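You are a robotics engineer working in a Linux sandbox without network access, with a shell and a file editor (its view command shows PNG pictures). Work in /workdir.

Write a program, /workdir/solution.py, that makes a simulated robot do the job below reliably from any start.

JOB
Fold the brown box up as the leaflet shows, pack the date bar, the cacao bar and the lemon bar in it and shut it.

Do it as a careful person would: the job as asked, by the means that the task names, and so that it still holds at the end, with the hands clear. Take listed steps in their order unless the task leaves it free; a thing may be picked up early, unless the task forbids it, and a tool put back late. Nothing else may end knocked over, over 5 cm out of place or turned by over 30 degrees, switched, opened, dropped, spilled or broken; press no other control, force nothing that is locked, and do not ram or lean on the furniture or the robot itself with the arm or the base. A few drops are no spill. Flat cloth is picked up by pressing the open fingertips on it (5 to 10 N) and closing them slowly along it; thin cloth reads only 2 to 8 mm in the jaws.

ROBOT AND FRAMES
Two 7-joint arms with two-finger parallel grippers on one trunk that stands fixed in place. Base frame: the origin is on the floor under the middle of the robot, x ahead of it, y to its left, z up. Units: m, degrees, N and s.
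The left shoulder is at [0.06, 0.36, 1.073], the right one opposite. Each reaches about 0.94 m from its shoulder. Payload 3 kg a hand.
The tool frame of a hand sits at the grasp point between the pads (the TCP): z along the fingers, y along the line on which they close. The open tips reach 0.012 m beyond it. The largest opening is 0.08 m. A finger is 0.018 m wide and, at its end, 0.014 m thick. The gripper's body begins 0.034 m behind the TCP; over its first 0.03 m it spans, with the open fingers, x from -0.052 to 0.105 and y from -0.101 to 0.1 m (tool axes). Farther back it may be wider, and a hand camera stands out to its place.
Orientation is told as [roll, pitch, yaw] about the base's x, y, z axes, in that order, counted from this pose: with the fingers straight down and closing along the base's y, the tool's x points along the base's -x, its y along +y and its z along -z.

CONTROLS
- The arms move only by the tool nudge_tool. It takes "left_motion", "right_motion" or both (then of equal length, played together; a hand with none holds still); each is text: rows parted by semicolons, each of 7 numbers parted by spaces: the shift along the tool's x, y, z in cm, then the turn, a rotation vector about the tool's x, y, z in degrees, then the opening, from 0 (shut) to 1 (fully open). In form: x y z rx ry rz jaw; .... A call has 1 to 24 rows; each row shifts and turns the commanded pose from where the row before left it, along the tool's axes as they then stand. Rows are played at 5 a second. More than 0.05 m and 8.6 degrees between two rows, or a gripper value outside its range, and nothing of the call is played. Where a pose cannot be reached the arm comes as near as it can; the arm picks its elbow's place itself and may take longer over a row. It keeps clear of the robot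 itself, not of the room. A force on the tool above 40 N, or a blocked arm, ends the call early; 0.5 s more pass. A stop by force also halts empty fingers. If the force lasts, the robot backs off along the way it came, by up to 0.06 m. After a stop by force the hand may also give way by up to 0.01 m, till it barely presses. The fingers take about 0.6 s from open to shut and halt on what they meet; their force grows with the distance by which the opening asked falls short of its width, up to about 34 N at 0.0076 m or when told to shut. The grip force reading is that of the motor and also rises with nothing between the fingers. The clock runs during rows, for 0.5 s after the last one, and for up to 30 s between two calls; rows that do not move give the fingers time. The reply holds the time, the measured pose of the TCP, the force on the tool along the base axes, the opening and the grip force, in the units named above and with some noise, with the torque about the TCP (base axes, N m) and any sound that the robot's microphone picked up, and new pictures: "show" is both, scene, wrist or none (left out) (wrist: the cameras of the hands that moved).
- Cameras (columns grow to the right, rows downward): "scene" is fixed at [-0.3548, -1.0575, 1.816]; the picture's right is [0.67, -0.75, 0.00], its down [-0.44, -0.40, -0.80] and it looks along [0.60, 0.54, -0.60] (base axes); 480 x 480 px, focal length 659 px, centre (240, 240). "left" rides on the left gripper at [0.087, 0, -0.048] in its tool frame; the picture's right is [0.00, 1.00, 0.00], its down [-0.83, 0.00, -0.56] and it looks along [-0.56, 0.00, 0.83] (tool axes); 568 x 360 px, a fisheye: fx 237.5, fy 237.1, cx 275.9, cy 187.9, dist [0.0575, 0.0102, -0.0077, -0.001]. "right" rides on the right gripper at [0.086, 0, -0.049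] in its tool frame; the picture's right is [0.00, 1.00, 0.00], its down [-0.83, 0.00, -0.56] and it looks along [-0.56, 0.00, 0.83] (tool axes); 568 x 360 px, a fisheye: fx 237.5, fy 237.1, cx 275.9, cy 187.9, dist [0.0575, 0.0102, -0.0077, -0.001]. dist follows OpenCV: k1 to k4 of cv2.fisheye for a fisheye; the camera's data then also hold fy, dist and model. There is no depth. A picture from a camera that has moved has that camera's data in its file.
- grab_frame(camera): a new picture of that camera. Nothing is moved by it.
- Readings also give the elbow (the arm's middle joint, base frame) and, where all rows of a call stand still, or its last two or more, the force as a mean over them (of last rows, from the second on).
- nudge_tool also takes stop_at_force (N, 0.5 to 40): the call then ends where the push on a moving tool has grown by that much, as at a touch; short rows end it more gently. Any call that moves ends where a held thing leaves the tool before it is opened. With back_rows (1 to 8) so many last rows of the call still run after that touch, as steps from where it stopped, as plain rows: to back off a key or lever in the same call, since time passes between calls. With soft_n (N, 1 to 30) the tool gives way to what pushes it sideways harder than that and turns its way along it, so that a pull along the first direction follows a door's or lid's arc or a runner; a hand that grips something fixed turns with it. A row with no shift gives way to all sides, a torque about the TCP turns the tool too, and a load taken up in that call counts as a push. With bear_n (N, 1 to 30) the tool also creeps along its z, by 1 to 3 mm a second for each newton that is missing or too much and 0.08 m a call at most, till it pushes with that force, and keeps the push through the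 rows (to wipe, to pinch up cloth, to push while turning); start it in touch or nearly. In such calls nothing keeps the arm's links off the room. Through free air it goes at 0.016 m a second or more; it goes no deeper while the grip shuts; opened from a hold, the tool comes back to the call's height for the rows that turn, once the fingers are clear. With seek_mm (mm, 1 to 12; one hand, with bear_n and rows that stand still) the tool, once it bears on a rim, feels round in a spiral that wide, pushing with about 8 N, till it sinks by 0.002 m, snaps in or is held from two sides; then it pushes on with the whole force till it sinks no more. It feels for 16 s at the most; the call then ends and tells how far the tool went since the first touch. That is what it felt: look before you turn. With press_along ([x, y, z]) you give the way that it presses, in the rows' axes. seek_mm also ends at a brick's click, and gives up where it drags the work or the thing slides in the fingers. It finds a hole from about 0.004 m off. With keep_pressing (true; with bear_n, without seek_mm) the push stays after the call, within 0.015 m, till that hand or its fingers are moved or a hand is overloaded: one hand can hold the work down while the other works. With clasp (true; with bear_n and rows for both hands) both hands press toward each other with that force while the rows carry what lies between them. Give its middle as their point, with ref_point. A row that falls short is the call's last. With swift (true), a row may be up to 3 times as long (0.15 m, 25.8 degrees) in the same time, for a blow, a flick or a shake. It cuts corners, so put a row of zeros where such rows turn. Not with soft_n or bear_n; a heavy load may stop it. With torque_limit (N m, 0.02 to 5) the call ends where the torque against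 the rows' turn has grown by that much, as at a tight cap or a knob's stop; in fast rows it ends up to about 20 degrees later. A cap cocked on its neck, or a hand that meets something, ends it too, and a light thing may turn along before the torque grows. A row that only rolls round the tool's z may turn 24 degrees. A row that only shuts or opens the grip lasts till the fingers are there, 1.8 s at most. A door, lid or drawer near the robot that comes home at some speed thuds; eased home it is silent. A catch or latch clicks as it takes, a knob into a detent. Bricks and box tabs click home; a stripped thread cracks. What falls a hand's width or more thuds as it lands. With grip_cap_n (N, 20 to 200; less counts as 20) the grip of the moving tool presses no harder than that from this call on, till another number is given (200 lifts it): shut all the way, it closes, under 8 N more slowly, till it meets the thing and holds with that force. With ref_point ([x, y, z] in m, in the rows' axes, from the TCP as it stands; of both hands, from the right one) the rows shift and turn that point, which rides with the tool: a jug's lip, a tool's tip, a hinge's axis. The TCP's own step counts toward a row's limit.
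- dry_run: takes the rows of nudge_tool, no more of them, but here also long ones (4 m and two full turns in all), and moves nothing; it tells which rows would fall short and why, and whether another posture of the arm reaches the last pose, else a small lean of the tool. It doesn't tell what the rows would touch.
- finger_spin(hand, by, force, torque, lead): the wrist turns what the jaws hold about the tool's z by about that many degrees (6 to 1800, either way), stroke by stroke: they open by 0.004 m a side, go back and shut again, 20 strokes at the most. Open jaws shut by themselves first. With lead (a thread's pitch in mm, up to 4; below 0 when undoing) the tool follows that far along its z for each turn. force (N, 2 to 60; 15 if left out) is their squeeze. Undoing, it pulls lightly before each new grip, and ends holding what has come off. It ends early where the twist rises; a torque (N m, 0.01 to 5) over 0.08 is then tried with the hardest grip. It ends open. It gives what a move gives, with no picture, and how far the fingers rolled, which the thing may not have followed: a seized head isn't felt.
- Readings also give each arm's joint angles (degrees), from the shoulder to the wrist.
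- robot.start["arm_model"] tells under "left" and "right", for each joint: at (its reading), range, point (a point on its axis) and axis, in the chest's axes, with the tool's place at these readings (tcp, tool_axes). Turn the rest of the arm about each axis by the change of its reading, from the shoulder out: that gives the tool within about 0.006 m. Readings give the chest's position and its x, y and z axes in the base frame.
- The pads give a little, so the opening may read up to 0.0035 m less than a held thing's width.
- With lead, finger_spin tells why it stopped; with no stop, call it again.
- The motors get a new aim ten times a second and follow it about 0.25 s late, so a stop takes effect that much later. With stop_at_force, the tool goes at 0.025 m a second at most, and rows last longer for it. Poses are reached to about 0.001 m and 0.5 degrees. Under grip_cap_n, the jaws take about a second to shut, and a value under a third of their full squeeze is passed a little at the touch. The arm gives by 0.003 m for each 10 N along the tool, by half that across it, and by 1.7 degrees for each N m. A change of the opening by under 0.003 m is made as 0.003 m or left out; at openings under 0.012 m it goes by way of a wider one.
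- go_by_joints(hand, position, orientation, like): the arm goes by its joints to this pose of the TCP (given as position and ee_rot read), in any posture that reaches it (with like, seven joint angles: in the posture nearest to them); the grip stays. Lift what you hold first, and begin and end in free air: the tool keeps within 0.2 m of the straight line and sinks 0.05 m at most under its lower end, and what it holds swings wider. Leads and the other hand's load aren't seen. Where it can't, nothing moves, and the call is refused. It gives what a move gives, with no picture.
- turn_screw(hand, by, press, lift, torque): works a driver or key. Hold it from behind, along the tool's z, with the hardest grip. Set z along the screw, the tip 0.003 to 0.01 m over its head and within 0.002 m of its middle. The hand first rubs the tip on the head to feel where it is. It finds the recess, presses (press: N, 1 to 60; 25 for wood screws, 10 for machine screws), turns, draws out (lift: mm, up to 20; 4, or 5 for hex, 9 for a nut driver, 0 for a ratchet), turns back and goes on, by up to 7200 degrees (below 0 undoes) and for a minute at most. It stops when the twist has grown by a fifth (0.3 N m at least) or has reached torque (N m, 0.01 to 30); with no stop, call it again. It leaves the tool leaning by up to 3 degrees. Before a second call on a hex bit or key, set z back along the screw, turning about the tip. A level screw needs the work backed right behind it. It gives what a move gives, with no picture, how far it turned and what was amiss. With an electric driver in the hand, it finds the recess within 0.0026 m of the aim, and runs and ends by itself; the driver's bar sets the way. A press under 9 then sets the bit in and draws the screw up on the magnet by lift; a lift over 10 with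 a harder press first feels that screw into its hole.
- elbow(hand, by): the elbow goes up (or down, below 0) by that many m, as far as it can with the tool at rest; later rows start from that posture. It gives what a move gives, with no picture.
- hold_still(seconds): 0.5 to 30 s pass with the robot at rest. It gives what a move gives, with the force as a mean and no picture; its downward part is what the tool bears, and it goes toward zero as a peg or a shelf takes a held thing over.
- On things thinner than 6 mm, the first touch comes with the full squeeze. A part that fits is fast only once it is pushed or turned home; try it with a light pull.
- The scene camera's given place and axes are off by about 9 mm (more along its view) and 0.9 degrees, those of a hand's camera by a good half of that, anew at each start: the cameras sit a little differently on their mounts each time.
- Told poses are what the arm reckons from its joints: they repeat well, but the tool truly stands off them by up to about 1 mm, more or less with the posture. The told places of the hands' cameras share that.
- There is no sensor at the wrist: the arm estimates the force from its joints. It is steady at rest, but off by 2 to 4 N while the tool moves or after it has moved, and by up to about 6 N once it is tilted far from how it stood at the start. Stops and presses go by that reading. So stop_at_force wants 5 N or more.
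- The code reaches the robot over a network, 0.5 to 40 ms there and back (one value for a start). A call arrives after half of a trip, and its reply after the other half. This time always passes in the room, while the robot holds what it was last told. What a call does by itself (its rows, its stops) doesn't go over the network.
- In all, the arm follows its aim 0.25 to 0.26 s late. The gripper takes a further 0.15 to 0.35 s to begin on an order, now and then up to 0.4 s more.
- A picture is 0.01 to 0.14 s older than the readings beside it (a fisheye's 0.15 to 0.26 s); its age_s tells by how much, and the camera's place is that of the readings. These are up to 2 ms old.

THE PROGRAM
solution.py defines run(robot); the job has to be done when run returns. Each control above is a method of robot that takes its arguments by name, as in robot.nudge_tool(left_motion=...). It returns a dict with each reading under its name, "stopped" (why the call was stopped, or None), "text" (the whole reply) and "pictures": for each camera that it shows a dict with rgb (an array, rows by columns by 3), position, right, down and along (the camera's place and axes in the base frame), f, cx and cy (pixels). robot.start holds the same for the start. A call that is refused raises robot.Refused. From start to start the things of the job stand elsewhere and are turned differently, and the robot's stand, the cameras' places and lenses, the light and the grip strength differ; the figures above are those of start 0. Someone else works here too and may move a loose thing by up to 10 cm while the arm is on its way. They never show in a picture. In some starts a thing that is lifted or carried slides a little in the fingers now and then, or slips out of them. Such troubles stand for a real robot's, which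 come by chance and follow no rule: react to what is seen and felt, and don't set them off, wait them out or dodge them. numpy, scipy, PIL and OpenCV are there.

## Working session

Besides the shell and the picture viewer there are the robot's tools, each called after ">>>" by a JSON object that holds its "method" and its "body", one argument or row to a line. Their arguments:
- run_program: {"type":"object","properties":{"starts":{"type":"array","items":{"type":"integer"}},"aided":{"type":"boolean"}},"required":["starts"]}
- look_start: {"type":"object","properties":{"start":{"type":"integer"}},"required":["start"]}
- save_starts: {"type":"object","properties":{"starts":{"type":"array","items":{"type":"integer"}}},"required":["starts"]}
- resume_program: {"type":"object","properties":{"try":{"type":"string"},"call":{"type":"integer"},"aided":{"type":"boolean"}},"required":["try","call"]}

Start 0 reads:
t: 0.0
left_position: [0.5168, 0.2045, 1.048]
left_ee_rot: [0.0, 0.1, -0.1]
left_contact_force: [0.0, 0.0, 0.0]
left_wrist_torque: [0.0, 0.0, 0.0]
left_opening: 0.0799
left_grip_force: 0.0
left_joint angles: [13.4, -9.5, 5.2, 133.0, 1.0, 56.6, 17.9]
left_elbow: [0.0859, 0.3458, 1.3981]
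right_position: [0.4894, -0.2171, 1.0559]
right_ee_rot: [0.0, 0.0, 0.0]
right_contact_force: [0.0, 0.0, 0.0]
right_wrist_torque: [0.0, 0.0, 0.0]
right_opening: 0.0799
right_grip_force: 0.1
right_joint angles: [9.2, -15.5, 8.8, 137.8, 2.8, 57.5, 16.2]
right_elbow: [0.052, -0.348, 1.3989]
chest position: [0.0, -0.0, 1.0728]
chest axes: [[1.0, 0.0, 0.0], [0.0, 1.0, 0.0], [0.0, 0.0, 1.0]]
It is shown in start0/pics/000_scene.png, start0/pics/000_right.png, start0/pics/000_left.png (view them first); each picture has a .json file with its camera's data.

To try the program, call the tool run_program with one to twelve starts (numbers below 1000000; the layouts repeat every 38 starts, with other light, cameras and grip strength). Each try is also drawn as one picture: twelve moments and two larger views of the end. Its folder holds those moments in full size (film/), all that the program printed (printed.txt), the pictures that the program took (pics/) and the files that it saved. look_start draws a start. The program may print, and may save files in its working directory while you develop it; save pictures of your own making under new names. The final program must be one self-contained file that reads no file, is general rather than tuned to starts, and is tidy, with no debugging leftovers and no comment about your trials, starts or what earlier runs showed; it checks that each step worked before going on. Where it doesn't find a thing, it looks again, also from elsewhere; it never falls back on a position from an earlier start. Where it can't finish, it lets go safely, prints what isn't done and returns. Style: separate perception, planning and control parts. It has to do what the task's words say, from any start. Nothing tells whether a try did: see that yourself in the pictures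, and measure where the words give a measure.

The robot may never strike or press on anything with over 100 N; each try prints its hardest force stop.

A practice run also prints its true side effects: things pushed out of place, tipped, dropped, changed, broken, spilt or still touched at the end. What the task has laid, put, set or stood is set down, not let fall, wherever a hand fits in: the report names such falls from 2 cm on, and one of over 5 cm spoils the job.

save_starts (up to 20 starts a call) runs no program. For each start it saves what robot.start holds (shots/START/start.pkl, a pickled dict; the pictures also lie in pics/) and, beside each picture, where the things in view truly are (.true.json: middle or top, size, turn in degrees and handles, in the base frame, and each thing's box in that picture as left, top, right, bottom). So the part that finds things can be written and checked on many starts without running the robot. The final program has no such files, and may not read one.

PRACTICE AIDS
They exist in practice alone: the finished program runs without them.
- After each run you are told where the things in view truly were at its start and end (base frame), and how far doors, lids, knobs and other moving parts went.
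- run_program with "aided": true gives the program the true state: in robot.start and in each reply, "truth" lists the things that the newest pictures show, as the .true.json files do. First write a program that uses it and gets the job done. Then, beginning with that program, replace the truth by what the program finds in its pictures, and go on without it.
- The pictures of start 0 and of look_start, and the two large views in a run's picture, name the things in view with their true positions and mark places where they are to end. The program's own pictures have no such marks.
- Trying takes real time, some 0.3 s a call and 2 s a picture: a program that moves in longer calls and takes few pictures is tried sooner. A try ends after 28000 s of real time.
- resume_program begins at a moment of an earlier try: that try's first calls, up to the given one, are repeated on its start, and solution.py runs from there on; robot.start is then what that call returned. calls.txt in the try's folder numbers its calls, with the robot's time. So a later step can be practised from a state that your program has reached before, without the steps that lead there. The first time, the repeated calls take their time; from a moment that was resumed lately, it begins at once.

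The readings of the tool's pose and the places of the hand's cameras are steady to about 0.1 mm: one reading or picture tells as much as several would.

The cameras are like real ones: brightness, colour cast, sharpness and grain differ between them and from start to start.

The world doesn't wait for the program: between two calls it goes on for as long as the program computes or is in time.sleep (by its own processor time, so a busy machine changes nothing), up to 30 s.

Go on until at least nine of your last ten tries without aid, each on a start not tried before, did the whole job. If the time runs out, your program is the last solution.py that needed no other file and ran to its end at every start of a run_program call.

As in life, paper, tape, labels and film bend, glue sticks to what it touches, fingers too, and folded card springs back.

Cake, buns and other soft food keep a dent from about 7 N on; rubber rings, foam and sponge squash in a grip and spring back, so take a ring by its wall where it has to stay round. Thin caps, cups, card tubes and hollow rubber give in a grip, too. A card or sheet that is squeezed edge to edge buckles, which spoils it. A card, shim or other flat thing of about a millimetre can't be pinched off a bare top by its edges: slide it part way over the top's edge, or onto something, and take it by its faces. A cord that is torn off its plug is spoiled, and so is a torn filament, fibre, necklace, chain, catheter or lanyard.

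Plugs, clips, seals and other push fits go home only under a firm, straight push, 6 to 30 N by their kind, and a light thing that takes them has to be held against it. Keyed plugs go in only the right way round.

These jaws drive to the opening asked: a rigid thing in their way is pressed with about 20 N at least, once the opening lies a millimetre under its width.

```bash
cd /workdir; ls -laR . | head -50; cat start0/pics/*.json; nproc; free -g; python3 -V; pip list 2>/dev/null
```

```text
.:
total 16
drwxr-xr-x  4 agent agent 4096 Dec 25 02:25 .
drwxr-xr-x 22 root  root  4096 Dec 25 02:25 ..
drwxr-xr-x  2 agent agent 4096 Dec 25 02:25 pics
drwxr-xr-x  3 agent agent 4096 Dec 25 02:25 start0

./pics:
total 8
drwxr-xr-x 2 agent agent 4096 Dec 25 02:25 .
drwxr-xr-x 4 agent agent 4096 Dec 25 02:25 ..

./start0:
total 12
drwxr-xr-x 3 agent agent 4096 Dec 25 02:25 .
drwxr-xr-x 4 agent agent 4096 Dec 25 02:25 ..
drwxr-xr-x 2 agent agent 4096 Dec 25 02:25 pics

./start0/pics:
total 916
drwxr-xr-x 2 agent agent   4096 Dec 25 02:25 .
drwxr-xr-x 3 agent agent   4096 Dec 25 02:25 ..
-rw-r--r-- 1 agent agent    272 Jan  1  1970 000_left.json
-rw-r--r-- 1 agent agent 286911 Jan  1  1970 000_left.png
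-rw-r--r-- 1 agent agent    273 Jan  1  1970 000_right.json
-rw-r--r-- 1 agent agent 275280 Jan  1  1970 000_right.png
-rw-r--r-- 1 agent agent    197 Jan  1  1970 000_scene.json
-rw-r--r-- 1 agent agent 347162 Jan  1  1970 000_scene.png
{"position": [0.4294, 0.2044, 1.0961], "right": [0.0024, 1.0, 0.0003], "down": [0.8277, -0.0021, 0.5613], "along": [0.5613, -0.0012, -0.8277], "f": 237.5, "cx": 275.9, "cy": 187.9, "fy": 237.1, "dist": [0.0575, 0.0102, -0.0077, -0.001], "model": "fisheye", "age_s": 0.236}{"position": [0.4036, -0.2175, 1.1044], "right": [0.0009, 1.0, 0.0001], "down": [0.8266, -0.0008, 0.5629], "along": [0.5629, -0.0004, -0.8266], "f": 237.5, "cx": 275.9, "cy": 187.9, "fy": 237.1, "dist": [0.0575, 0.0102, -0.0077, -0.001], "model": "fisheye", "age_s": 0.195}{"position": [-0.3548, -1.0575, 1.816], "right": [0.6668, -0.7452, 0.0], "down": [-0.4449, -0.3981, -0.8023], "along": [0.5979, 0.535, -0.597], "f": 659.4, "cx": 240.0, "cy": 240.0, "age_s": 0.099}2
               total        used        free      shared  buff/cache   available
Mem:               3           0           3           0           0           3
Swap:              0           0           0
Python 3.13.15
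```

View /workdir/start0/pics/000_scene.png

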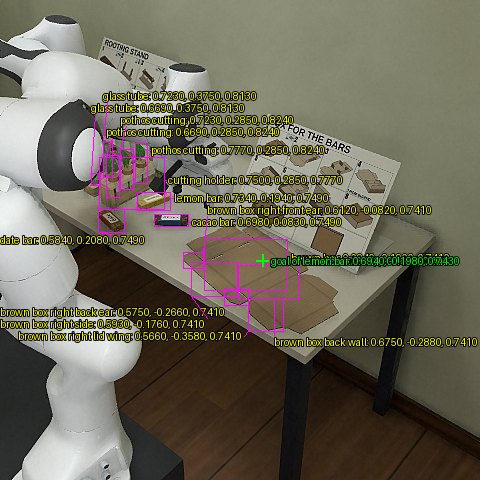

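View /workdir/start0/pics/000_right.png

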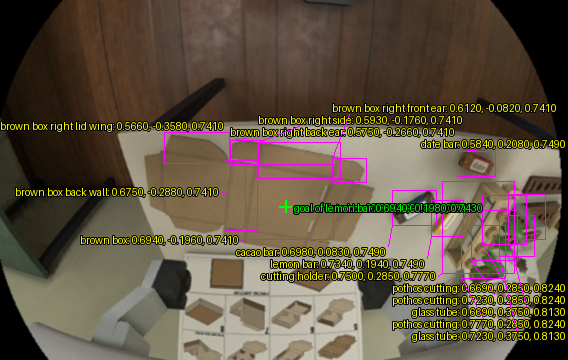

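View /workdir/start0/pics/000_left.png

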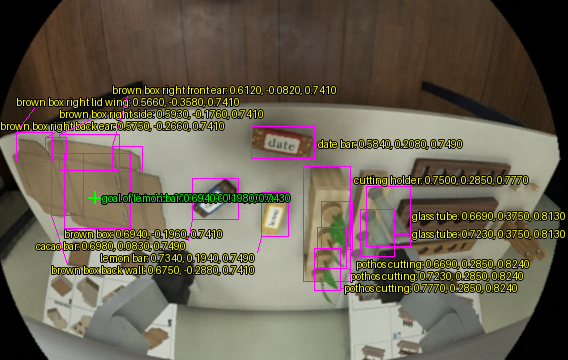

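>>> {"method": "save_starts", "body": {
  "starts": [0,1,2,3,4,5,6,7,8,9,10,11,12,13,14,15,16,17,18,19]
}}

```text
shots/0: start.pkl, pics/000_scene.true.json, pics/000_right.true.json, pics/000_left.true.json
shots/1: start.pkl, pics/000_scene.true.json, pics/000_right.true.json, pics/000_left.true.json
shots/2: start.pkl, pics/000_scene.true.json, pics/000_right.true.json, pics/000_left.true.json
shots/3: start.pkl, pics/000_scene.true.json, pics/000_right.true.json, pics/000_left.true.json
shots/4: start.pkl, pics/000_scene.true.json, pics/000_right.true.json, pics/000_left.true.json
shots/5: start.pkl, pics/000_scene.true.json, pics/000_right.true.json, pics/000_left.true.json
shots/6: start.pkl, pics/000_scene.true.json, pics/000_right.true.json, pics/000_left.true.json
shots/7: start.pkl, pics/000_scene.true.json, pics/000_right.true.json, pics/000_left.true.json
shots/8: start.pkl, pics/000_scene.true.json, pics/000_right.true.json, pics/000_left.true.json
shots/9: start.pkl, pics/000_scene.true.json, pics/000_right.true.json, pics/000_left.true.json
shots/10: start.pkl, pics/000_scene.true.json, pics/000_right.true.json, pics/000_left.true.json
shots/11: start.pkl, pics/000_scene.true.json, pics/000_right.true.json, pics/000_left.true.json
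shots/12: start.pkl, pics/000_scene.true.json, pics/000_right.true.json, pics/000_left.true.json
shots/13: start.pkl, pics/000_scene.true.json, pics/000_right.true.json, pics/000_left.true.json
shots/14: start.pkl, pics/000_scene.true.json, pics/000_right.true.json, pics/000_left.true.json
shots/15: start.pkl, pics/000_scene.true.json, pics/000_right.true.json, pics/000_left.true.json
shots/16: start.pkl, pics/000_scene.true.json, pics/000_right.true.json, pics/000_left.true.json
shots/17: start.pkl, pics/000_scene.true.json, pics/000_right.true.json, pics/000_left.true.json
shots/18: start.pkl, pics/000_scene.true.json, pics/000_right.true.json, pics/000_left.true.json
shots/19: start.pkl, pics/000_scene.true.json, pics/000_right.true.json, pics/000_left.true.json
```

>>> {"method": "save_starts", "body": {
  "starts": [20,21,22,23,24,25,26,27,28,29,30,31,32,33,34,35,36,37]
}}

```text
shots/20: start.pkl, pics/000_scene.true.json, pics/000_right.true.json, pics/000_left.true.json
shots/21: start.pkl, pics/000_scene.true.json, pics/000_right.true.json, pics/000_left.true.json
shots/22: start.pkl, pics/000_scene.true.json, pics/000_right.true.json, pics/000_left.true.json
shots/23: start.pkl, pics/000_scene.true.json, pics/000_right.true.json, pics/000_left.true.json
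shots/24: start.pkl, pics/000_scene.true.json, pics/000_right.true.json, pics/000_left.true.json
shots/25: start.pkl, pics/000_scene.true.json, pics/000_right.true.json, pics/000_left.true.json
shots/26: start.pkl, pics/000_scene.true.json, pics/000_right.true.json, pics/000_left.true.json
shots/27: start.pkl, pics/000_scene.true.json, pics/000_right.true.json, pics/000_left.true.json
shots/28: start.pkl, pics/000_scene.true.json, pics/000_right.true.json, pics/000_left.true.json
shots/29: start.pkl, pics/000_scene.true.json, pics/000_right.true.json, pics/000_left.true.json
shots/30: start.pkl, pics/000_scene.true.json, pics/000_right.true.json, pics/000_left.true.json
shots/31: start.pkl, pics/000_scene.true.json, pics/000_right.true.json, pics/000_left.true.json
shots/32: start.pkl, pics/000_scene.true.json, pics/000_right.true.json, pics/000_left.true.json
shots/33: start.pkl, pics/000_scene.true.json, pics/000_right.true.json, pics/000_left.true.json
shots/34: start.pkl, pics/000_scene.true.json, pics/000_right.true.json, pics/000_left.true.json
shots/35: start.pkl, pics/000_scene.true.json, pics/000_right.true.json, pics/000_left.true.json
shots/36: start.pkl, pics/000_scene.true.json, pics/000_right.true.json, pics/000_left.true.json
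shots/37: start.pkl, pics/000_scene.true.json, pics/000_right.true.json, pics/000_left.true.json
```

```bash
cd /workdir; ls shots/0 shots/0/pics; cat shots/0/pics/000_right.true.json; echo; python3 -c "
import pickle
d=pickle.load(open('shots/0/start.pkl','rb'))
for k,v in d.items():
    if k!='pictures': print(k,repr(v))
for k,v in d['pictures'].items(): print(k,{a:(b if a!='rgb' else b.shape) for a,b in v.items()})
"; python3 -c "
import cv2,scipy,numpy,PIL;print(cv2.__version__,scipy.__version__,numpy.__version__)
"; python3 -c "import mujoco"; python3 -c "import matplotlib"; which gcc g++ cc
```

```text
shots/0:
pics
start.pkl

shots/0/pics:
000_left.json
000_left.png
000_left.true.json
000_right.json
000_right.png
000_right.true.json
000_scene.json
000_scene.png
000_scene.true.json
{"time_s": 0.0, "things": [{"name": "brown box", "centre": [0.694, -0.196, 0.741], "size": [0.163, 0.143, 0.003], "yaw": 168.0, "tilt": 0, "foot_top_z": [0.74, 0.743], "box": [245, 164, 333, 239]}, {"name": "date bar", "centre": [0.584, 0.208, 0.749], "size": [0.034, 0.095, 0.019], "yaw": -11.0, "tilt": 0, "foot_top_z": [0.74, 0.759], "box": [457, 151, 495, 176]}, {"name": "brown box inside", "top": [0.694, -0.198, 0.743], "size": [0.136, 0.106], "yaw": 168.0}, {"name": "cacao bar", "centre": [0.698, 0.083, 0.749], "size": [0.034, 0.095, 0.019], "yaw": 39.0, "tilt": 0, "foot_top_z": [0.74, 0.759], "box": [392, 190, 436, 225]}, {"name": "lemon bar", "centre": [0.734, 0.194, 0.749], "size": [0.034, 0.095, 0.019], "yaw": 77.0, "tilt": 0, "foot_top_z": [0.74, 0.759], "box": [431, 200, 463, 236]}, {"name": "pothos cutting", "centre": [0.669, 0.285, 0.824], "size": [0.037, 0.032, 0.132], "yaw": -20.0, "tilt": 0, "foot_top_z": [0.758, 0.89], "box": [482, 195, 526, 244]}, {"name": "pothos cutting",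 "centre": [0.723, 0.285, 0.824], "size": [0.037, 0.032, 0.132], "yaw": 20.0, "tilt": 0, "foot_top_z": [0.758, 0.89], "box": [471, 210, 517, 260]}, {"name": "brown box right back ear", "centre": [0.575, -0.266, 0.741], "handles": [[0.575, -0.285, 0.741]], "moves": "turns", "axis": [-0.98, 0.2, 0.0], "pivot": [0.579, -0.242, 0.741], "now": 0.0, "shut_open": [90.0, 0.0], "box": [230, 140, 263, 164]}, {"name": "glass tube", "centre": [0.669, 0.375, 0.813], "size": [0.027, 0.027, 0.135], "yaw": -90.0, "tilt": 0, "foot_top_z": [0.746, 0.881], "box": [508, 194, 545, 239]}, {"name": "brown box right side", "centre": [0.593, -0.176, 0.741], "moves": "turns", "axis": [0.2, 0.98, 0.0], "pivot": [0.614, -0.18, 0.741], "now": 0.0, "shut_open": [90.0, 0.0], "box": [258, 142, 340, 178]}, {"name": "pothos cutting", "centre": [0.777, 0.285, 0.824], "size": [0.037, 0.032, 0.132], "yaw": -5.0, "tilt": 0, "foot_top_z": [0.758, 0.89], "box": [461, 225, 505, 278]}, {"name": "brown box right lid wing", "centre": [0.566, -0.358, 0.741], "handles": [[0.553, -0.365, 0.741]], "moves": "turns", "axis": [0.2, 0.98, 0.0], "pivot": [0.582, -0.359, 0.741], "now": 0.0, "shut_open": [90.0, 0.0], "box": [164, 132, 229, 163]}, {"name": "glass tube", "centre": [0.723, 0.375, 0.813], "size": [0.027, 0.027, 0.135], "yaw": -90.0, "tilt": 0, "foot_top_z": [0.746, 0.881], "box": [499, 215, 534, 256]}, {"name": "brown box right front ear", "centre": [0.612, -0.082, 0.741], "handles": [[0.621, -0.063, 0.741]], "moves": "turns", "axis": [0.98, -0.2, 0.0], "pivot": [0.606, -0.109, 0.741], "now": -0.0, "shut_open": [90.0, 0.0], "box": [332, 158, 366, 182]}, {"name": "cutting holder", "centre": [0.75, 0.285, 0.777], "size": [0.052, 0.232, 0.074], "yaw": -90.0, "tilt": 0, "foot_top_z": [0.74, 0.814], "box": [442, 181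, 514, 273]}, {"name": "brown box back wall", "centre": [0.675, -0.288, 0.741], "moves": "turns", "axis": [-0.98, 0.2, 0.0], "pivot": [0.68, -0.267, 0.741], "now": -0.0, "shut_open": [90.0, 0.0], "box": [225, 160, 257, 230]}]}
stopped None
text 't: 0.0\nleft_position: [0.5168, 0.2045, 1.048]\nleft_ee_rot: [0.0, 0.1, -0.1]\nleft_contact_force: [0.0, 0.0, 0.0]\nleft_wrist_torque: [0.0, 0.0, 0.0]\nleft_opening: 0.0799\nleft_grip_force: 0.0\nleft_joint angles: [13.4, -9.5, 5.2, 133.0, 1.0, 56.6, 17.9]\nleft_elbow: [0.0859, 0.3458, 1.3981]\nright_position: [0.4894, -0.2171, 1.0559]\nright_ee_rot: [0.0, 0.0, 0.0]\nright_contact_force: [0.0, 0.0, 0.0]\nright_wrist_torque: [0.0, 0.0, 0.0]\nright_opening: 0.0799\nright_grip_force: 0.1\nright_joint angles: [9.2, -15.5, 8.8, 137.8, 2.8, 57.5, 16.2]\nright_elbow: [0.052, -0.348, 1.3989]\nchest position: [0.0, -0.0, 1.0728]\nchest axes: [[1.0, 0.0, 0.0], [0.0, 1.0, 0.0], [0.0, 0.0, 1.0]]'
t 0.0
left_position [0.5168, 0.2045, 1.048]
left_ee_rot [0.0, 0.1, -0.1]
left_contact_force [0.0, 0.0, 0.0]
left_wrist_torque [0.0, 0.0, 0.0]
left_opening 0.0799
left_grip_force 0.0
left_joint angles [13.4, -9.5, 5.2, 133.0, 1.0, 56.6, 17.9]
left_elbow [0.0859, 0.3458, 1.3981]
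right_position [0.4894, -0.2171, 1.0559]
right_ee_rot [0.0, 0.0, 0.0]
right_contact_force [0.0, 0.0, 0.0]
right_wrist_torque [0.0, 0.0, 0.0]
right_opening 0.0799
right_grip_force 0.1
right_joint angles [9.2, -15.5, 8.8, 137.8, 2.8, 57.5, 16.2]
right_elbow [0.052, -0.348, 1.3989]
chest position [0.0, -0.0, 1.0728]
chest axes [[1.0, 0.0, 0.0], [0.0, 1.0, 0.0], [0.0, 0.0, 1.0]]
arm_model {'left': {'at': [13.45, -9.54, 5.2, 133.0, 1.04, 56.59, 17.91], 'range': [[-164.0, 164.0], [-99.0, 99.0], [-164.0, 164.0], [6.0, 174.0], [-164.0, 164.0], [-33.0, 179.0], [-209.0, 119.0]], 'point': [[0.06, 0.36, 0.0], [0.06, 0.36, 0.0], [0.009, 0.3722, 0.3116], [0.0861, 0.3461, 0.3252], [0.4335, 0.2316, 0.1821], [0.4335, 0.2316, 0.1821], [0.5171, 0.2045, 0.075]], 'axis': [[0.0, 0.0, -1.0], [0.2325, 0.9726, 0.0], [0.1612, -0.0385, -0.9862], [0.3184, 0.9478, 0.015], [-0.7932, 0.2577, 0.5518], [0.3089, 0.9511, -0.0002], [0.0013, -0.0003, 1.0]], 'slides': [False, False, False, False, False, False, False], 'tcp': [0.5169, 0.2045, -0.025], 'tool_axes': [[-1.0, 0.0014, 0.0013], [0.0014, 1.0, 0.0003], [-0.0013, 0.0003, -1.0]]}, 'right': {'at': [9.21, -15.51, 8.82, 137.79, 2.78, 57.55, 16.21], 'range': [[-164.0, 164.0], [-99.0, 99.0], [-164.0, 164.0], [6.0, 174.0], [-164.0, 164.0], [-33.0, 179.0], [-209.0, 119.0]], 'point': [[0.06, -0.36, 0.0], [0.06, -0.36, 0.0], [-0.0234, -0.3735, 0.3045], [0.0521, -0.3485, 0.3263], [0.4046, -0.2417, 0.19], [0.4046, -0.2417, 0.19], [0.4892, -0.2171, 0.083]], 'axis': [[0.0, 0.0, 1.0], [-0.1601, 0.9871, 0.0], [-0.264, -0.0428, 0.9636], [-0.304, 0.9518, -0.041], [0.8105, 0.2358, -0.5361], [-0.2794, 0.9602, -0.0001], [0.0006, 0.0001, -1.0]], 'slides': [False, False, False, False, False, False, False], 'tcp': [0.4893, -0.2171, -0.017], 'tool_axes': [[-1.0, -0.0002, -0.0006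], [-0.0002, 1.0, 0.0001], [0.0006, 0.0001, -1.0]]}}
scene {'position': array([-0.3548, -1.0575,  1.816 ]), 'right': array([ 0.6668, -0.7452,  0.    ]), 'down': array([-0.4449, -0.3981, -0.8023]), 'along': array([ 0.5979,  0.535 , -0.597 ]), 'f': 659.4, 'cx': 240.0, 'cy': 240.0, 'age_s': 0.099, 'rgb': (480, 480, 3)}
right {'position': array([ 0.4036, -0.2175,  1.1044]), 'right': array([9.e-04, 1.e+00, 1.e-04]), 'down': array([ 8.266e-01, -8.000e-04,  5.629e-01]), 'along': array([ 5.629e-01, -4.000e-04, -8.266e-01]), 'f': 237.5, 'cx': 275.9, 'cy': 187.9, 'fy': 237.1, 'dist': array([ 0.0575,  0.0102, -0.0077, -0.001 ]), 'model': 'fisheye', 'age_s': 0.195, 'rgb': (360, 568, 3)}
left {'position': array([0.4294, 0.2044, 1.0961]), 'right': array([2.4e-03, 1.0e+00, 3.0e-04]), 'down': array([ 0.8277, -0.0021,  0.5613]), 'along': array([ 0.5613, -0.0012, -0.8277]), 'f': 237.5, 'cx': 275.9, 'cy': 187.9, 'fy': 237.1, 'dist': array([ 0.0575,  0.0102, -0.0077, -0.001 ]), 'model': 'fisheye', 'age_s': 0.236, 'rgb': (360, 568, 3)}
4.12.0 1.16.1 2.3.5Traceback (most recent call last):
  File "<string>", line 1, in <module>
    import matplotlib
ModuleNotFoundError: No module named 'matplotlib'
which: no gcc in (/usr/local/sbin:/usr/local/bin:/usr/sbin:/usr/bin:/sbin:/bin)
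which: no g++ in (/usr/local/sbin:/usr/local/bin:/usr/sbin:/usr/bin:/sbin:/bin)
which: no cc in (/usr/local/sbin:/usr/local/bin:/usr/sbin:/usr/bin:/sbin:/bin)
```

```bash
cd /workdir; python3 -c "import mujoco; print(mujoco.__version__)"; python3 - <<'E'
import json,glob
for s in range(38):
    T={}
    others=set()
    for c in ['scene','right','left']:
        for t in json.load(open(f'shots/{s}/pics/000_{c}.true.json'))['things']:
            if 'box' in t['name'] or 'bar' in t['name']: T[t['name']]=t
            else: others.add(t['name'])
    b=T.get('brown box')
    print(s,b and (b['centre'],b['size'],b['yaw']),T.get('brown box inside',{}).get('size'),[(n[:4],T[n]['centre'],T[n]['yaw'],T[n]['size']) for n in T if 'bar' in n]); print('      ',others)
E
```

```text
3.10.0
0 ([0.694, -0.196, 0.741], [0.163, 0.143, 0.003], 168.0) [0.136, 0.106] [('date', [0.584, 0.208, 0.749], -11.0, [0.034, 0.095, 0.019]), ('caca', [0.698, 0.083, 0.749], 39.0, [0.034, 0.095, 0.019]), ('lemo', [0.734, 0.194, 0.749], 77.0, [0.034, 0.095, 0.019])]
       {'glass tube', 'pothos cutting', 'cutting holder'}
1 ([0.642, -0.163, 0.741], [0.163, 0.143, 0.003], 176.0) [0.136, 0.106] [('date', [0.613, 0.154, 0.749], 143.0, [0.034, 0.095, 0.019]), ('caca', [0.695, 0.129, 0.749], 174.0, [0.034, 0.095, 0.019]), ('lemo', [0.808, 0.141, 0.749], -93.0, [0.034, 0.095, 0.019])]
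       {'glass tube', 'pothos cutting'}
2 ([0.679, -0.195, 0.741], [0.163, 0.143, 0.003], -170.0) [0.136, 0.106] [('date', [0.604, 0.109, 0.749], 53.0, [0.034, 0.095, 0.019]), ('caca', [0.699, 0.087, 0.749], 9.0, [0.034, 0.095, 0.019]), ('lemo', [0.816, 0.107, 0.749], 55.0, [0.034, 0.095, 0.019])]
       {'glass tube', 'pothos cutting'}
3 ([0.736, -0.271, 0.741], [0.163, 0.143, 0.003], 151.0) [0.136, 0.106] [('date', [0.596, 0.132, 0.749], 150.0, [0.034, 0.095, 0.019]), ('caca', [0.81, 0.029, 0.749], 3.0, [0.034, 0.095, 0.019]), ('lemo', [0.609, 0.006, 0.749], 179.0, [0.034, 0.095, 0.019])]
       {'glass tube', 'pothos cutting', 'cutting holder'}
4 ([0.693, -0.174, 0.741], [0.163, 0.143, 0.003], 157.0) [0.136, 0.106] [('date', [0.615, 0.105, 0.749], 111.0, [0.034, 0.095, 0.019]), ('caca', [0.739, 0.027, 0.749], -111.0, [0.034, 0.095, 0.019]), ('lemo', [0.846, 0.04, 0.749], -31.0, [0.034, 0.095, 0.019])]
       {'glass tube', 'pothos cutting', 'cutting holder'}
5 ([0.661, -0.07, 0.741], [0.163, 0.143, 0.003], -159.0) [0.136, 0.106] [('date', [0.581, 0.14, 0.749], 176.0, [0.034, 0.095, 0.019]), ('caca', [0.737, 0.201, 0.749], -140.0, [0.034, 0.095, 0.019]), ('lemo', [0.613, 0.265, 0.749], -60.0, [0.034, 0.095, 0.019])]
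       {'glass tube', 'pothos cutting', 'cutting holder'}
6 ([0.687, -0.125, 0.741], [0.163, 0.143, 0.003], -172.0) [0.136, 0.106] [('date', [0.588, 0.235, 0.749], 34.0, [0.034, 0.095, 0.019]), ('caca', [0.818, 0.144, 0.749], 149.0, [0.034, 0.095, 0.019]), ('lemo', [0.701, 0.098, 0.749], 104.0, [0.034, 0.095, 0.019])]
       {'pothos cutting'}
7 ([0.678, -0.197, 0.741], [0.163, 0.143, 0.003], -163.0) [0.136, 0.106] [('date', [0.577, 0.057, 0.749], 29.0, [0.034, 0.095, 0.019]), ('caca', [0.733, 0.074, 0.749], -79.0, [0.034, 0.095, 0.019]), ('lemo', [0.852, 0.159, 0.749], 53.0, [0.034, 0.095, 0.019])]
       {'glass tube', 'pothos cutting', 'cutting holder'}
8 ([0.713, -0.129, 0.741], [0.163, 0.143, 0.003], -162.0) [0.136, 0.106] [('date', [0.659, 0.159, 0.749], -159.0, [0.034, 0.095, 0.019]), ('caca', [0.788, 0.049, 0.749], -103.0, [0.034, 0.095, 0.019]), ('lemo', [0.912, 0.134, 0.749], 139.0, [0.034, 0.095, 0.019])]
       {'glass tube', 'pothos cutting', 'cutting holder'}
9 ([0.666, -0.173, 0.741], [0.163, 0.143, 0.003], -178.0) [0.136, 0.106] [('date', [0.617, 0.122, 0.749], 123.0, [0.034, 0.095, 0.019]), ('caca', [0.859, 0.13, 0.749], 46.0, [0.034, 0.095, 0.019]), ('lemo', [0.734, 0.106, 0.749], 115.0, [0.034, 0.095, 0.019])]
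       {'glass tube', 'pothos cutting', 'cutting holder'}
10 ([0.704, -0.184, 0.741], [0.163, 0.143, 0.003], 179.0) [0.136, 0.106] [('date', [0.647, 0.11, 0.749], 160.0, [0.034, 0.095, 0.019]), ('caca', [0.816, 0.047, 0.749], 40.0, [0.034, 0.095, 0.019]), ('lemo', [0.747, 0.19, 0.749], -13.0, [0.034, 0.095, 0.019])]
       {'glass tube', 'pothos cutting'}
11 ([0.741, -0.163, 0.741], [0.163, 0.143, 0.003], 19.0) [0.136, 0.106] [('date', [0.849, 0.137, 0.749], -32.0, [0.034, 0.095, 0.019]), ('caca', [0.628, 0.21, 0.749], -114.0, [0.034, 0.095, 0.019]), ('lemo', [0.851, 0.26, 0.749], -100.0, [0.034, 0.095, 0.019])]
       {'glass tube', 'pothos cutting', 'cutting holder'}
12 ([0.712, -0.254, 0.741], [0.163, 0.143, 0.003], 165.0) [0.136, 0.106] [('date', [0.612, 0.065, 0.749], -126.0, [0.034, 0.095, 0.019]), ('caca', [0.824, 0.116, 0.749], 7.0, [0.034, 0.095, 0.019]), ('lemo', [0.785, 0.004, 0.749], 67.0, [0.034, 0.095, 0.019])]
       {'glass tube', 'pothos cutting', 'cutting holder'}
13 ([0.722, -0.226, 0.741], [0.163, 0.143, 0.003], 167.0) [0.136, 0.106] [('date', [0.597, -0.035, 0.749], 76.0, [0.034, 0.095, 0.019]), ('caca', [0.87, 0.085, 0.749], -105.0, [0.034, 0.095, 0.019]), ('lemo', [0.717, 0.002, 0.749], -170.0, [0.034, 0.095, 0.019])]
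       {'glass tube', 'pothos cutting', 'tube holder', 'cutting holder'}
14 ([0.652, -0.187, 0.741], [0.163, 0.143, 0.003], -167.0) [0.136, 0.106] [('date', [0.594, 0.078, 0.749], -149.0, [0.034, 0.095, 0.019]), ('caca', [0.709, 0.186, 0.749], 173.0, [0.034, 0.095, 0.019]), ('lemo', [0.779, 0.078, 0.749], 0.0, [0.034, 0.095, 0.019])]
       {'glass tube', 'pothos cutting', 'tube holder', 'cutting holder'}
15 ([0.717, -0.181, 0.741], [0.163, 0.143, 0.003], -179.0) [0.136, 0.106] [('date', [0.681, 0.1, 0.749], -169.0, [0.034, 0.095, 0.019]), ('caca', [0.723, 0.197, 0.749], 85.0, [0.034, 0.095, 0.019]), ('lemo', [0.856, 0.143, 0.749], 23.0, [0.034, 0.095, 0.019])]
       {'pothos cutting'}
16 ([0.64, -0.278, 0.741], [0.163, 0.143, 0.003], 172.0) [0.136, 0.106] [('date', [0.623, 0.004, 0.749], 21.0, [0.034, 0.095, 0.019]), ('caca', [0.686, 0.106, 0.749], -66.0, [0.034, 0.095, 0.019]), ('lemo', [0.834, 0.048, 0.749], 36.0, [0.034, 0.095, 0.019])]
       {'glass tube', 'pothos cutting', 'cutting holder'}
17 ([0.695, -0.2, 0.741], [0.163, 0.143, 0.003], 170.0) [0.136, 0.106] [('date', [0.569, 0.045, 0.749], -173.0, [0.034, 0.095, 0.019]), ('caca', [0.766, 0.127, 0.749], 132.0, [0.034, 0.095, 0.019]), ('lemo', [0.661, 0.141, 0.749], -167.0, [0.034, 0.095, 0.019])]
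       {'pothos cutting'}
18 ([0.71, -0.234, 0.741], [0.163, 0.143, 0.003], -179.0) [0.136, 0.106] [('date', [0.574, 0.028, 0.749], -10.0, [0.034, 0.095, 0.019]), ('caca', [0.681, 0.022, 0.749], -45.0, [0.034, 0.095, 0.019]), ('lemo', [0.831, 0.007, 0.749], -70.0, [0.034, 0.095, 0.019])]
       {'glass tube', 'pothos cutting', 'cutting holder'}
19 ([0.642, -0.173, 0.741], [0.163, 0.143, 0.003], -177.0) [0.136, 0.106] [('date', [0.815, 0.136, 0.749], -36.0, [0.034, 0.095, 0.019]), ('caca', [0.638, 0.212, 0.749], 73.0, [0.034, 0.095, 0.019]), ('lemo', [0.629, 0.1, 0.749], -161.0, [0.034, 0.095, 0.019])]
       {'glass tube', 'pothos cutting', 'tube holder', 'cutting holder'}
20 ([0.658, -0.118, 0.741], [0.163, 0.143, 0.003], -161.0) [0.136, 0.106] [('date', [0.629, 0.23, 0.749], -144.0, [0.034, 0.095, 0.019]), ('caca', [0.687, 0.131, 0.749], -97.0, [0.034, 0.095, 0.019]), ('lemo', [0.786, 0.245, 0.749], 118.0, [0.034, 0.095, 0.019])]
       {'glass tube', 'pothos cutting'}
21 ([0.722, -0.177, 0.741], [0.163, 0.143, 0.003], -175.0) [0.136, 0.106] [('date', [0.592, 0.068, 0.749], -173.0, [0.034, 0.095, 0.019]), ('caca', [0.726, 0.096, 0.749], 82.0, [0.034, 0.095, 0.019]), ('lemo', [0.823, 0.192, 0.749], -164.0, [0.034, 0.095, 0.019])]
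       {'glass tube', 'pothos cutting', 'cutting holder'}
22 ([0.695, -0.185, 0.741], [0.163, 0.143, 0.003], 173.0) [0.136, 0.106] [('date', [0.603, 0.156, 0.749], 90.0, [0.034, 0.095, 0.019]), ('caca', [0.783, 0.1, 0.749], -157.0, [0.034, 0.095, 0.019]), ('lemo', [0.595, 0.038, 0.749], -15.0, [0.034, 0.095, 0.019])]
       {'glass tube', 'pothos cutting', 'tube holder', 'cutting holder'}
23 ([0.668, -0.127, 0.741], [0.163, 0.143, 0.003], -168.0) [0.136, 0.106] [('date', [0.613, 0.122, 0.749], 180.0, [0.034, 0.095, 0.019]), ('caca', [0.771, 0.177, 0.749], 92.0, [0.034, 0.095, 0.019]), ('lemo', [0.776, 0.044, 0.749], 97.0, [0.034, 0.095, 0.019])]
       {'glass tube', 'pothos cutting', 'cutting holder'}
24 ([0.671, -0.198, 0.741], [0.163, 0.143, 0.003], 158.0) [0.136, 0.106] [('date', [0.587, 0.185, 0.749], 23.0, [0.034, 0.095, 0.019]), ('caca', [0.79, 0.188, 0.749], 171.0, [0.034, 0.095, 0.019]), ('lemo', [0.693, 0.106, 0.749], -22.0, [0.034, 0.095, 0.019])]
       {'pothos cutting'}
25 ([0.694, -0.221, 0.741], [0.163, 0.143, 0.003], -176.0) [0.136, 0.106] [('date', [0.715, 0.141, 0.749], -177.0, [0.034, 0.095, 0.019]), ('caca', [0.78, 0.011, 0.749], 103.0, [0.034, 0.095, 0.019]), ('lemo', [0.857, 0.118, 0.749], 29.0, [0.034, 0.095, 0.019])]
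       {'glass tube', 'pothos cutting', 'cutting holder'}
26 ([0.698, -0.225, 0.741], [0.163, 0.143, 0.003], -176.0) [0.136, 0.106] [('date', [0.605, 0.133, 0.749], 147.0, [0.034, 0.095, 0.019]), ('caca', [0.747, 0.153, 0.749], 119.0, [0.034, 0.095, 0.019]), ('lemo', [0.68, 0.022, 0.749], 116.0, [0.034, 0.095, 0.019])]
       {'glass tube', 'pothos cutting', 'cutting holder'}
27 ([0.698, -0.285, 0.741], [0.163, 0.143, 0.003], 18.0) [0.136, 0.106] [('date', [0.611, 0.204, 0.749], -64.0, [0.034, 0.095, 0.019]), ('caca', [0.803, 0.082, 0.749], 20.0, [0.034, 0.095, 0.019]), ('lemo', [0.675, 0.11, 0.749], 110.0, [0.034, 0.095, 0.019])]
       {'glass tube', 'pothos cutting', 'cutting holder'}
28 ([0.675, -0.139, 0.741], [0.163, 0.143, 0.003], 172.0) [0.136, 0.106] [('date', [0.665, 0.169, 0.749], 80.0, [0.034, 0.095, 0.019]), ('caca', [0.762, 0.066, 0.749], 70.0, [0.034, 0.095, 0.019]), ('lemo', [0.769, 0.19, 0.749], 7.0, [0.034, 0.095, 0.019])]
       {'glass tube', 'pothos cutting', 'cutting holder'}
29 ([0.671, -0.227, 0.741], [0.163, 0.143, 0.003], -177.0) [0.136, 0.106] [('date', [0.635, 0.196, 0.749], -116.0, [0.034, 0.095, 0.019]), ('caca', [0.736, 0.06, 0.749], 152.0, [0.034, 0.095, 0.019]), ('lemo', [0.592, 0.098, 0.749], 50.0, [0.034, 0.095, 0.019])]
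       {'glass tube', 'pothos cutting', 'cutting holder'}
30 ([0.71, -0.083, 0.741], [0.163, 0.143, 0.003], -180.0) [0.136, 0.106] [('date', [0.725, 0.188, 0.749], 54.0, [0.034, 0.095, 0.019]), ('caca', [0.863, 0.028, 0.749], 5.0, [0.034, 0.095, 0.019]), ('lemo', [0.806, 0.106, 0.749], 180.0, [0.034, 0.095, 0.019])]
       {'glass tube', 'pothos cutting', 'cutting holder'}
31 ([0.677, -0.19, 0.741], [0.163, 0.143, 0.003], 162.0) [0.136, 0.106] [('date', [0.619, 0.025, 0.749], -17.0, [0.034, 0.095, 0.019]), ('caca', [0.805, 0.088, 0.749], 78.0, [0.034, 0.095, 0.019]), ('lemo', [0.806, -0.006, 0.749], -41.0, [0.034, 0.095, 0.019])]
       {'glass tube', 'pothos cutting'}
32 ([0.697, -0.259, 0.741], [0.163, 0.143, 0.003], -19.0) [0.136, 0.106] [('date', [0.61, 0.131, 0.749], 32.0, [0.034, 0.095, 0.019]), ('caca', [0.865, 0.111, 0.749], 104.0, [0.034, 0.095, 0.019]), ('lemo', [0.722, 0.112, 0.749], -8.0, [0.034, 0.095, 0.019])]
       {'glass tube', 'pothos cutting'}
33 ([0.702, -0.223, 0.741], [0.163, 0.143, 0.003], 175.0) [0.136, 0.106] [('date', [0.893, 0.084, 0.749], -59.0, [0.034, 0.095, 0.019]), ('caca', [0.681, 0.068, 0.749], -83.0, [0.034, 0.095, 0.019]), ('lemo', [0.698, -0.02, 0.749], -68.0, [0.034, 0.095, 0.019])]
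       {'glass tube', 'pothos cutting', 'cutting holder'}
34 ([0.72, -0.237, 0.741], [0.163, 0.143, 0.003], -175.0) [0.136, 0.106] [('date', [0.608, -0.034, 0.749], 72.0, [0.034, 0.095, 0.019]), ('caca', [0.778, 0.115, 0.749], -82.0, [0.034, 0.095, 0.019]), ('lemo', [0.763, -0.042, 0.749], 83.0, [0.034, 0.095, 0.019])]
       {'glass tube', 'pothos cutting'}
35 ([0.691, -0.288, 0.741], [0.163, 0.143, 0.003], 160.0) [0.136, 0.106] [('date', [0.612, -0.012, 0.749], 148.0, [0.034, 0.095, 0.019]), ('caca', [0.763, 0.019, 0.749], 116.0, [0.034, 0.095, 0.019]), ('lemo', [0.871, 0.051, 0.749], -175.0, [0.034, 0.095, 0.019])]
       {'glass tube', 'pothos cutting', 'tube holder', 'cutting holder'}
36 ([0.668, -0.15, 0.741], [0.163, 0.143, 0.003], -169.0) [0.136, 0.106] [('date', [0.756, 0.111, 0.749], 89.0, [0.034, 0.095, 0.019]), ('caca', [0.605, 0.166, 0.749], 158.0, [0.034, 0.095, 0.019]), ('lemo', [0.713, 0.239, 0.749], 98.0, [0.034, 0.095, 0.019])]
       {'glass tube', 'pothos cutting'}
37 ([0.693, -0.139, 0.741], [0.163, 0.143, 0.003], -147.0) [0.136, 0.106] [('date', [0.611, 0.066, 0.749], -129.0, [0.034, 0.095, 0.019]), ('caca', [0.712, 0.155, 0.749], -22.0, [0.034, 0.095, 0.019]), ('lemo', [0.867, 0.188, 0.749], -70.0, [0.034, 0.095, 0.019])]
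       {'glass tube', 'pothos cutting', 'tube holder', 'cutting holder'}
```

```bash
cd /workdir; mkdir -p dev/v; python3 - <<'E'
import cv2,numpy as np
for k in range(0,38,20):
    ims=[cv2.imread(f'shots/{s}/pics/000_scene.png')[40:440,40:480] for s in range(k,min(38,k+20))]
    while len(ims)<20: ims.append(ims[0]*0)
    for i,im in enumerate(ims): ims[i]=cv2.putText(im.copy(),str(k+i),(5,25),0,1,(0,255,255),2)
    cv2.imwrite(f'dev/v/sc{k}.png',np.vstack([np.hstack(ims[i*4:i*4+4]) for i in range(5)]))
E
```

```text
(no output)
```

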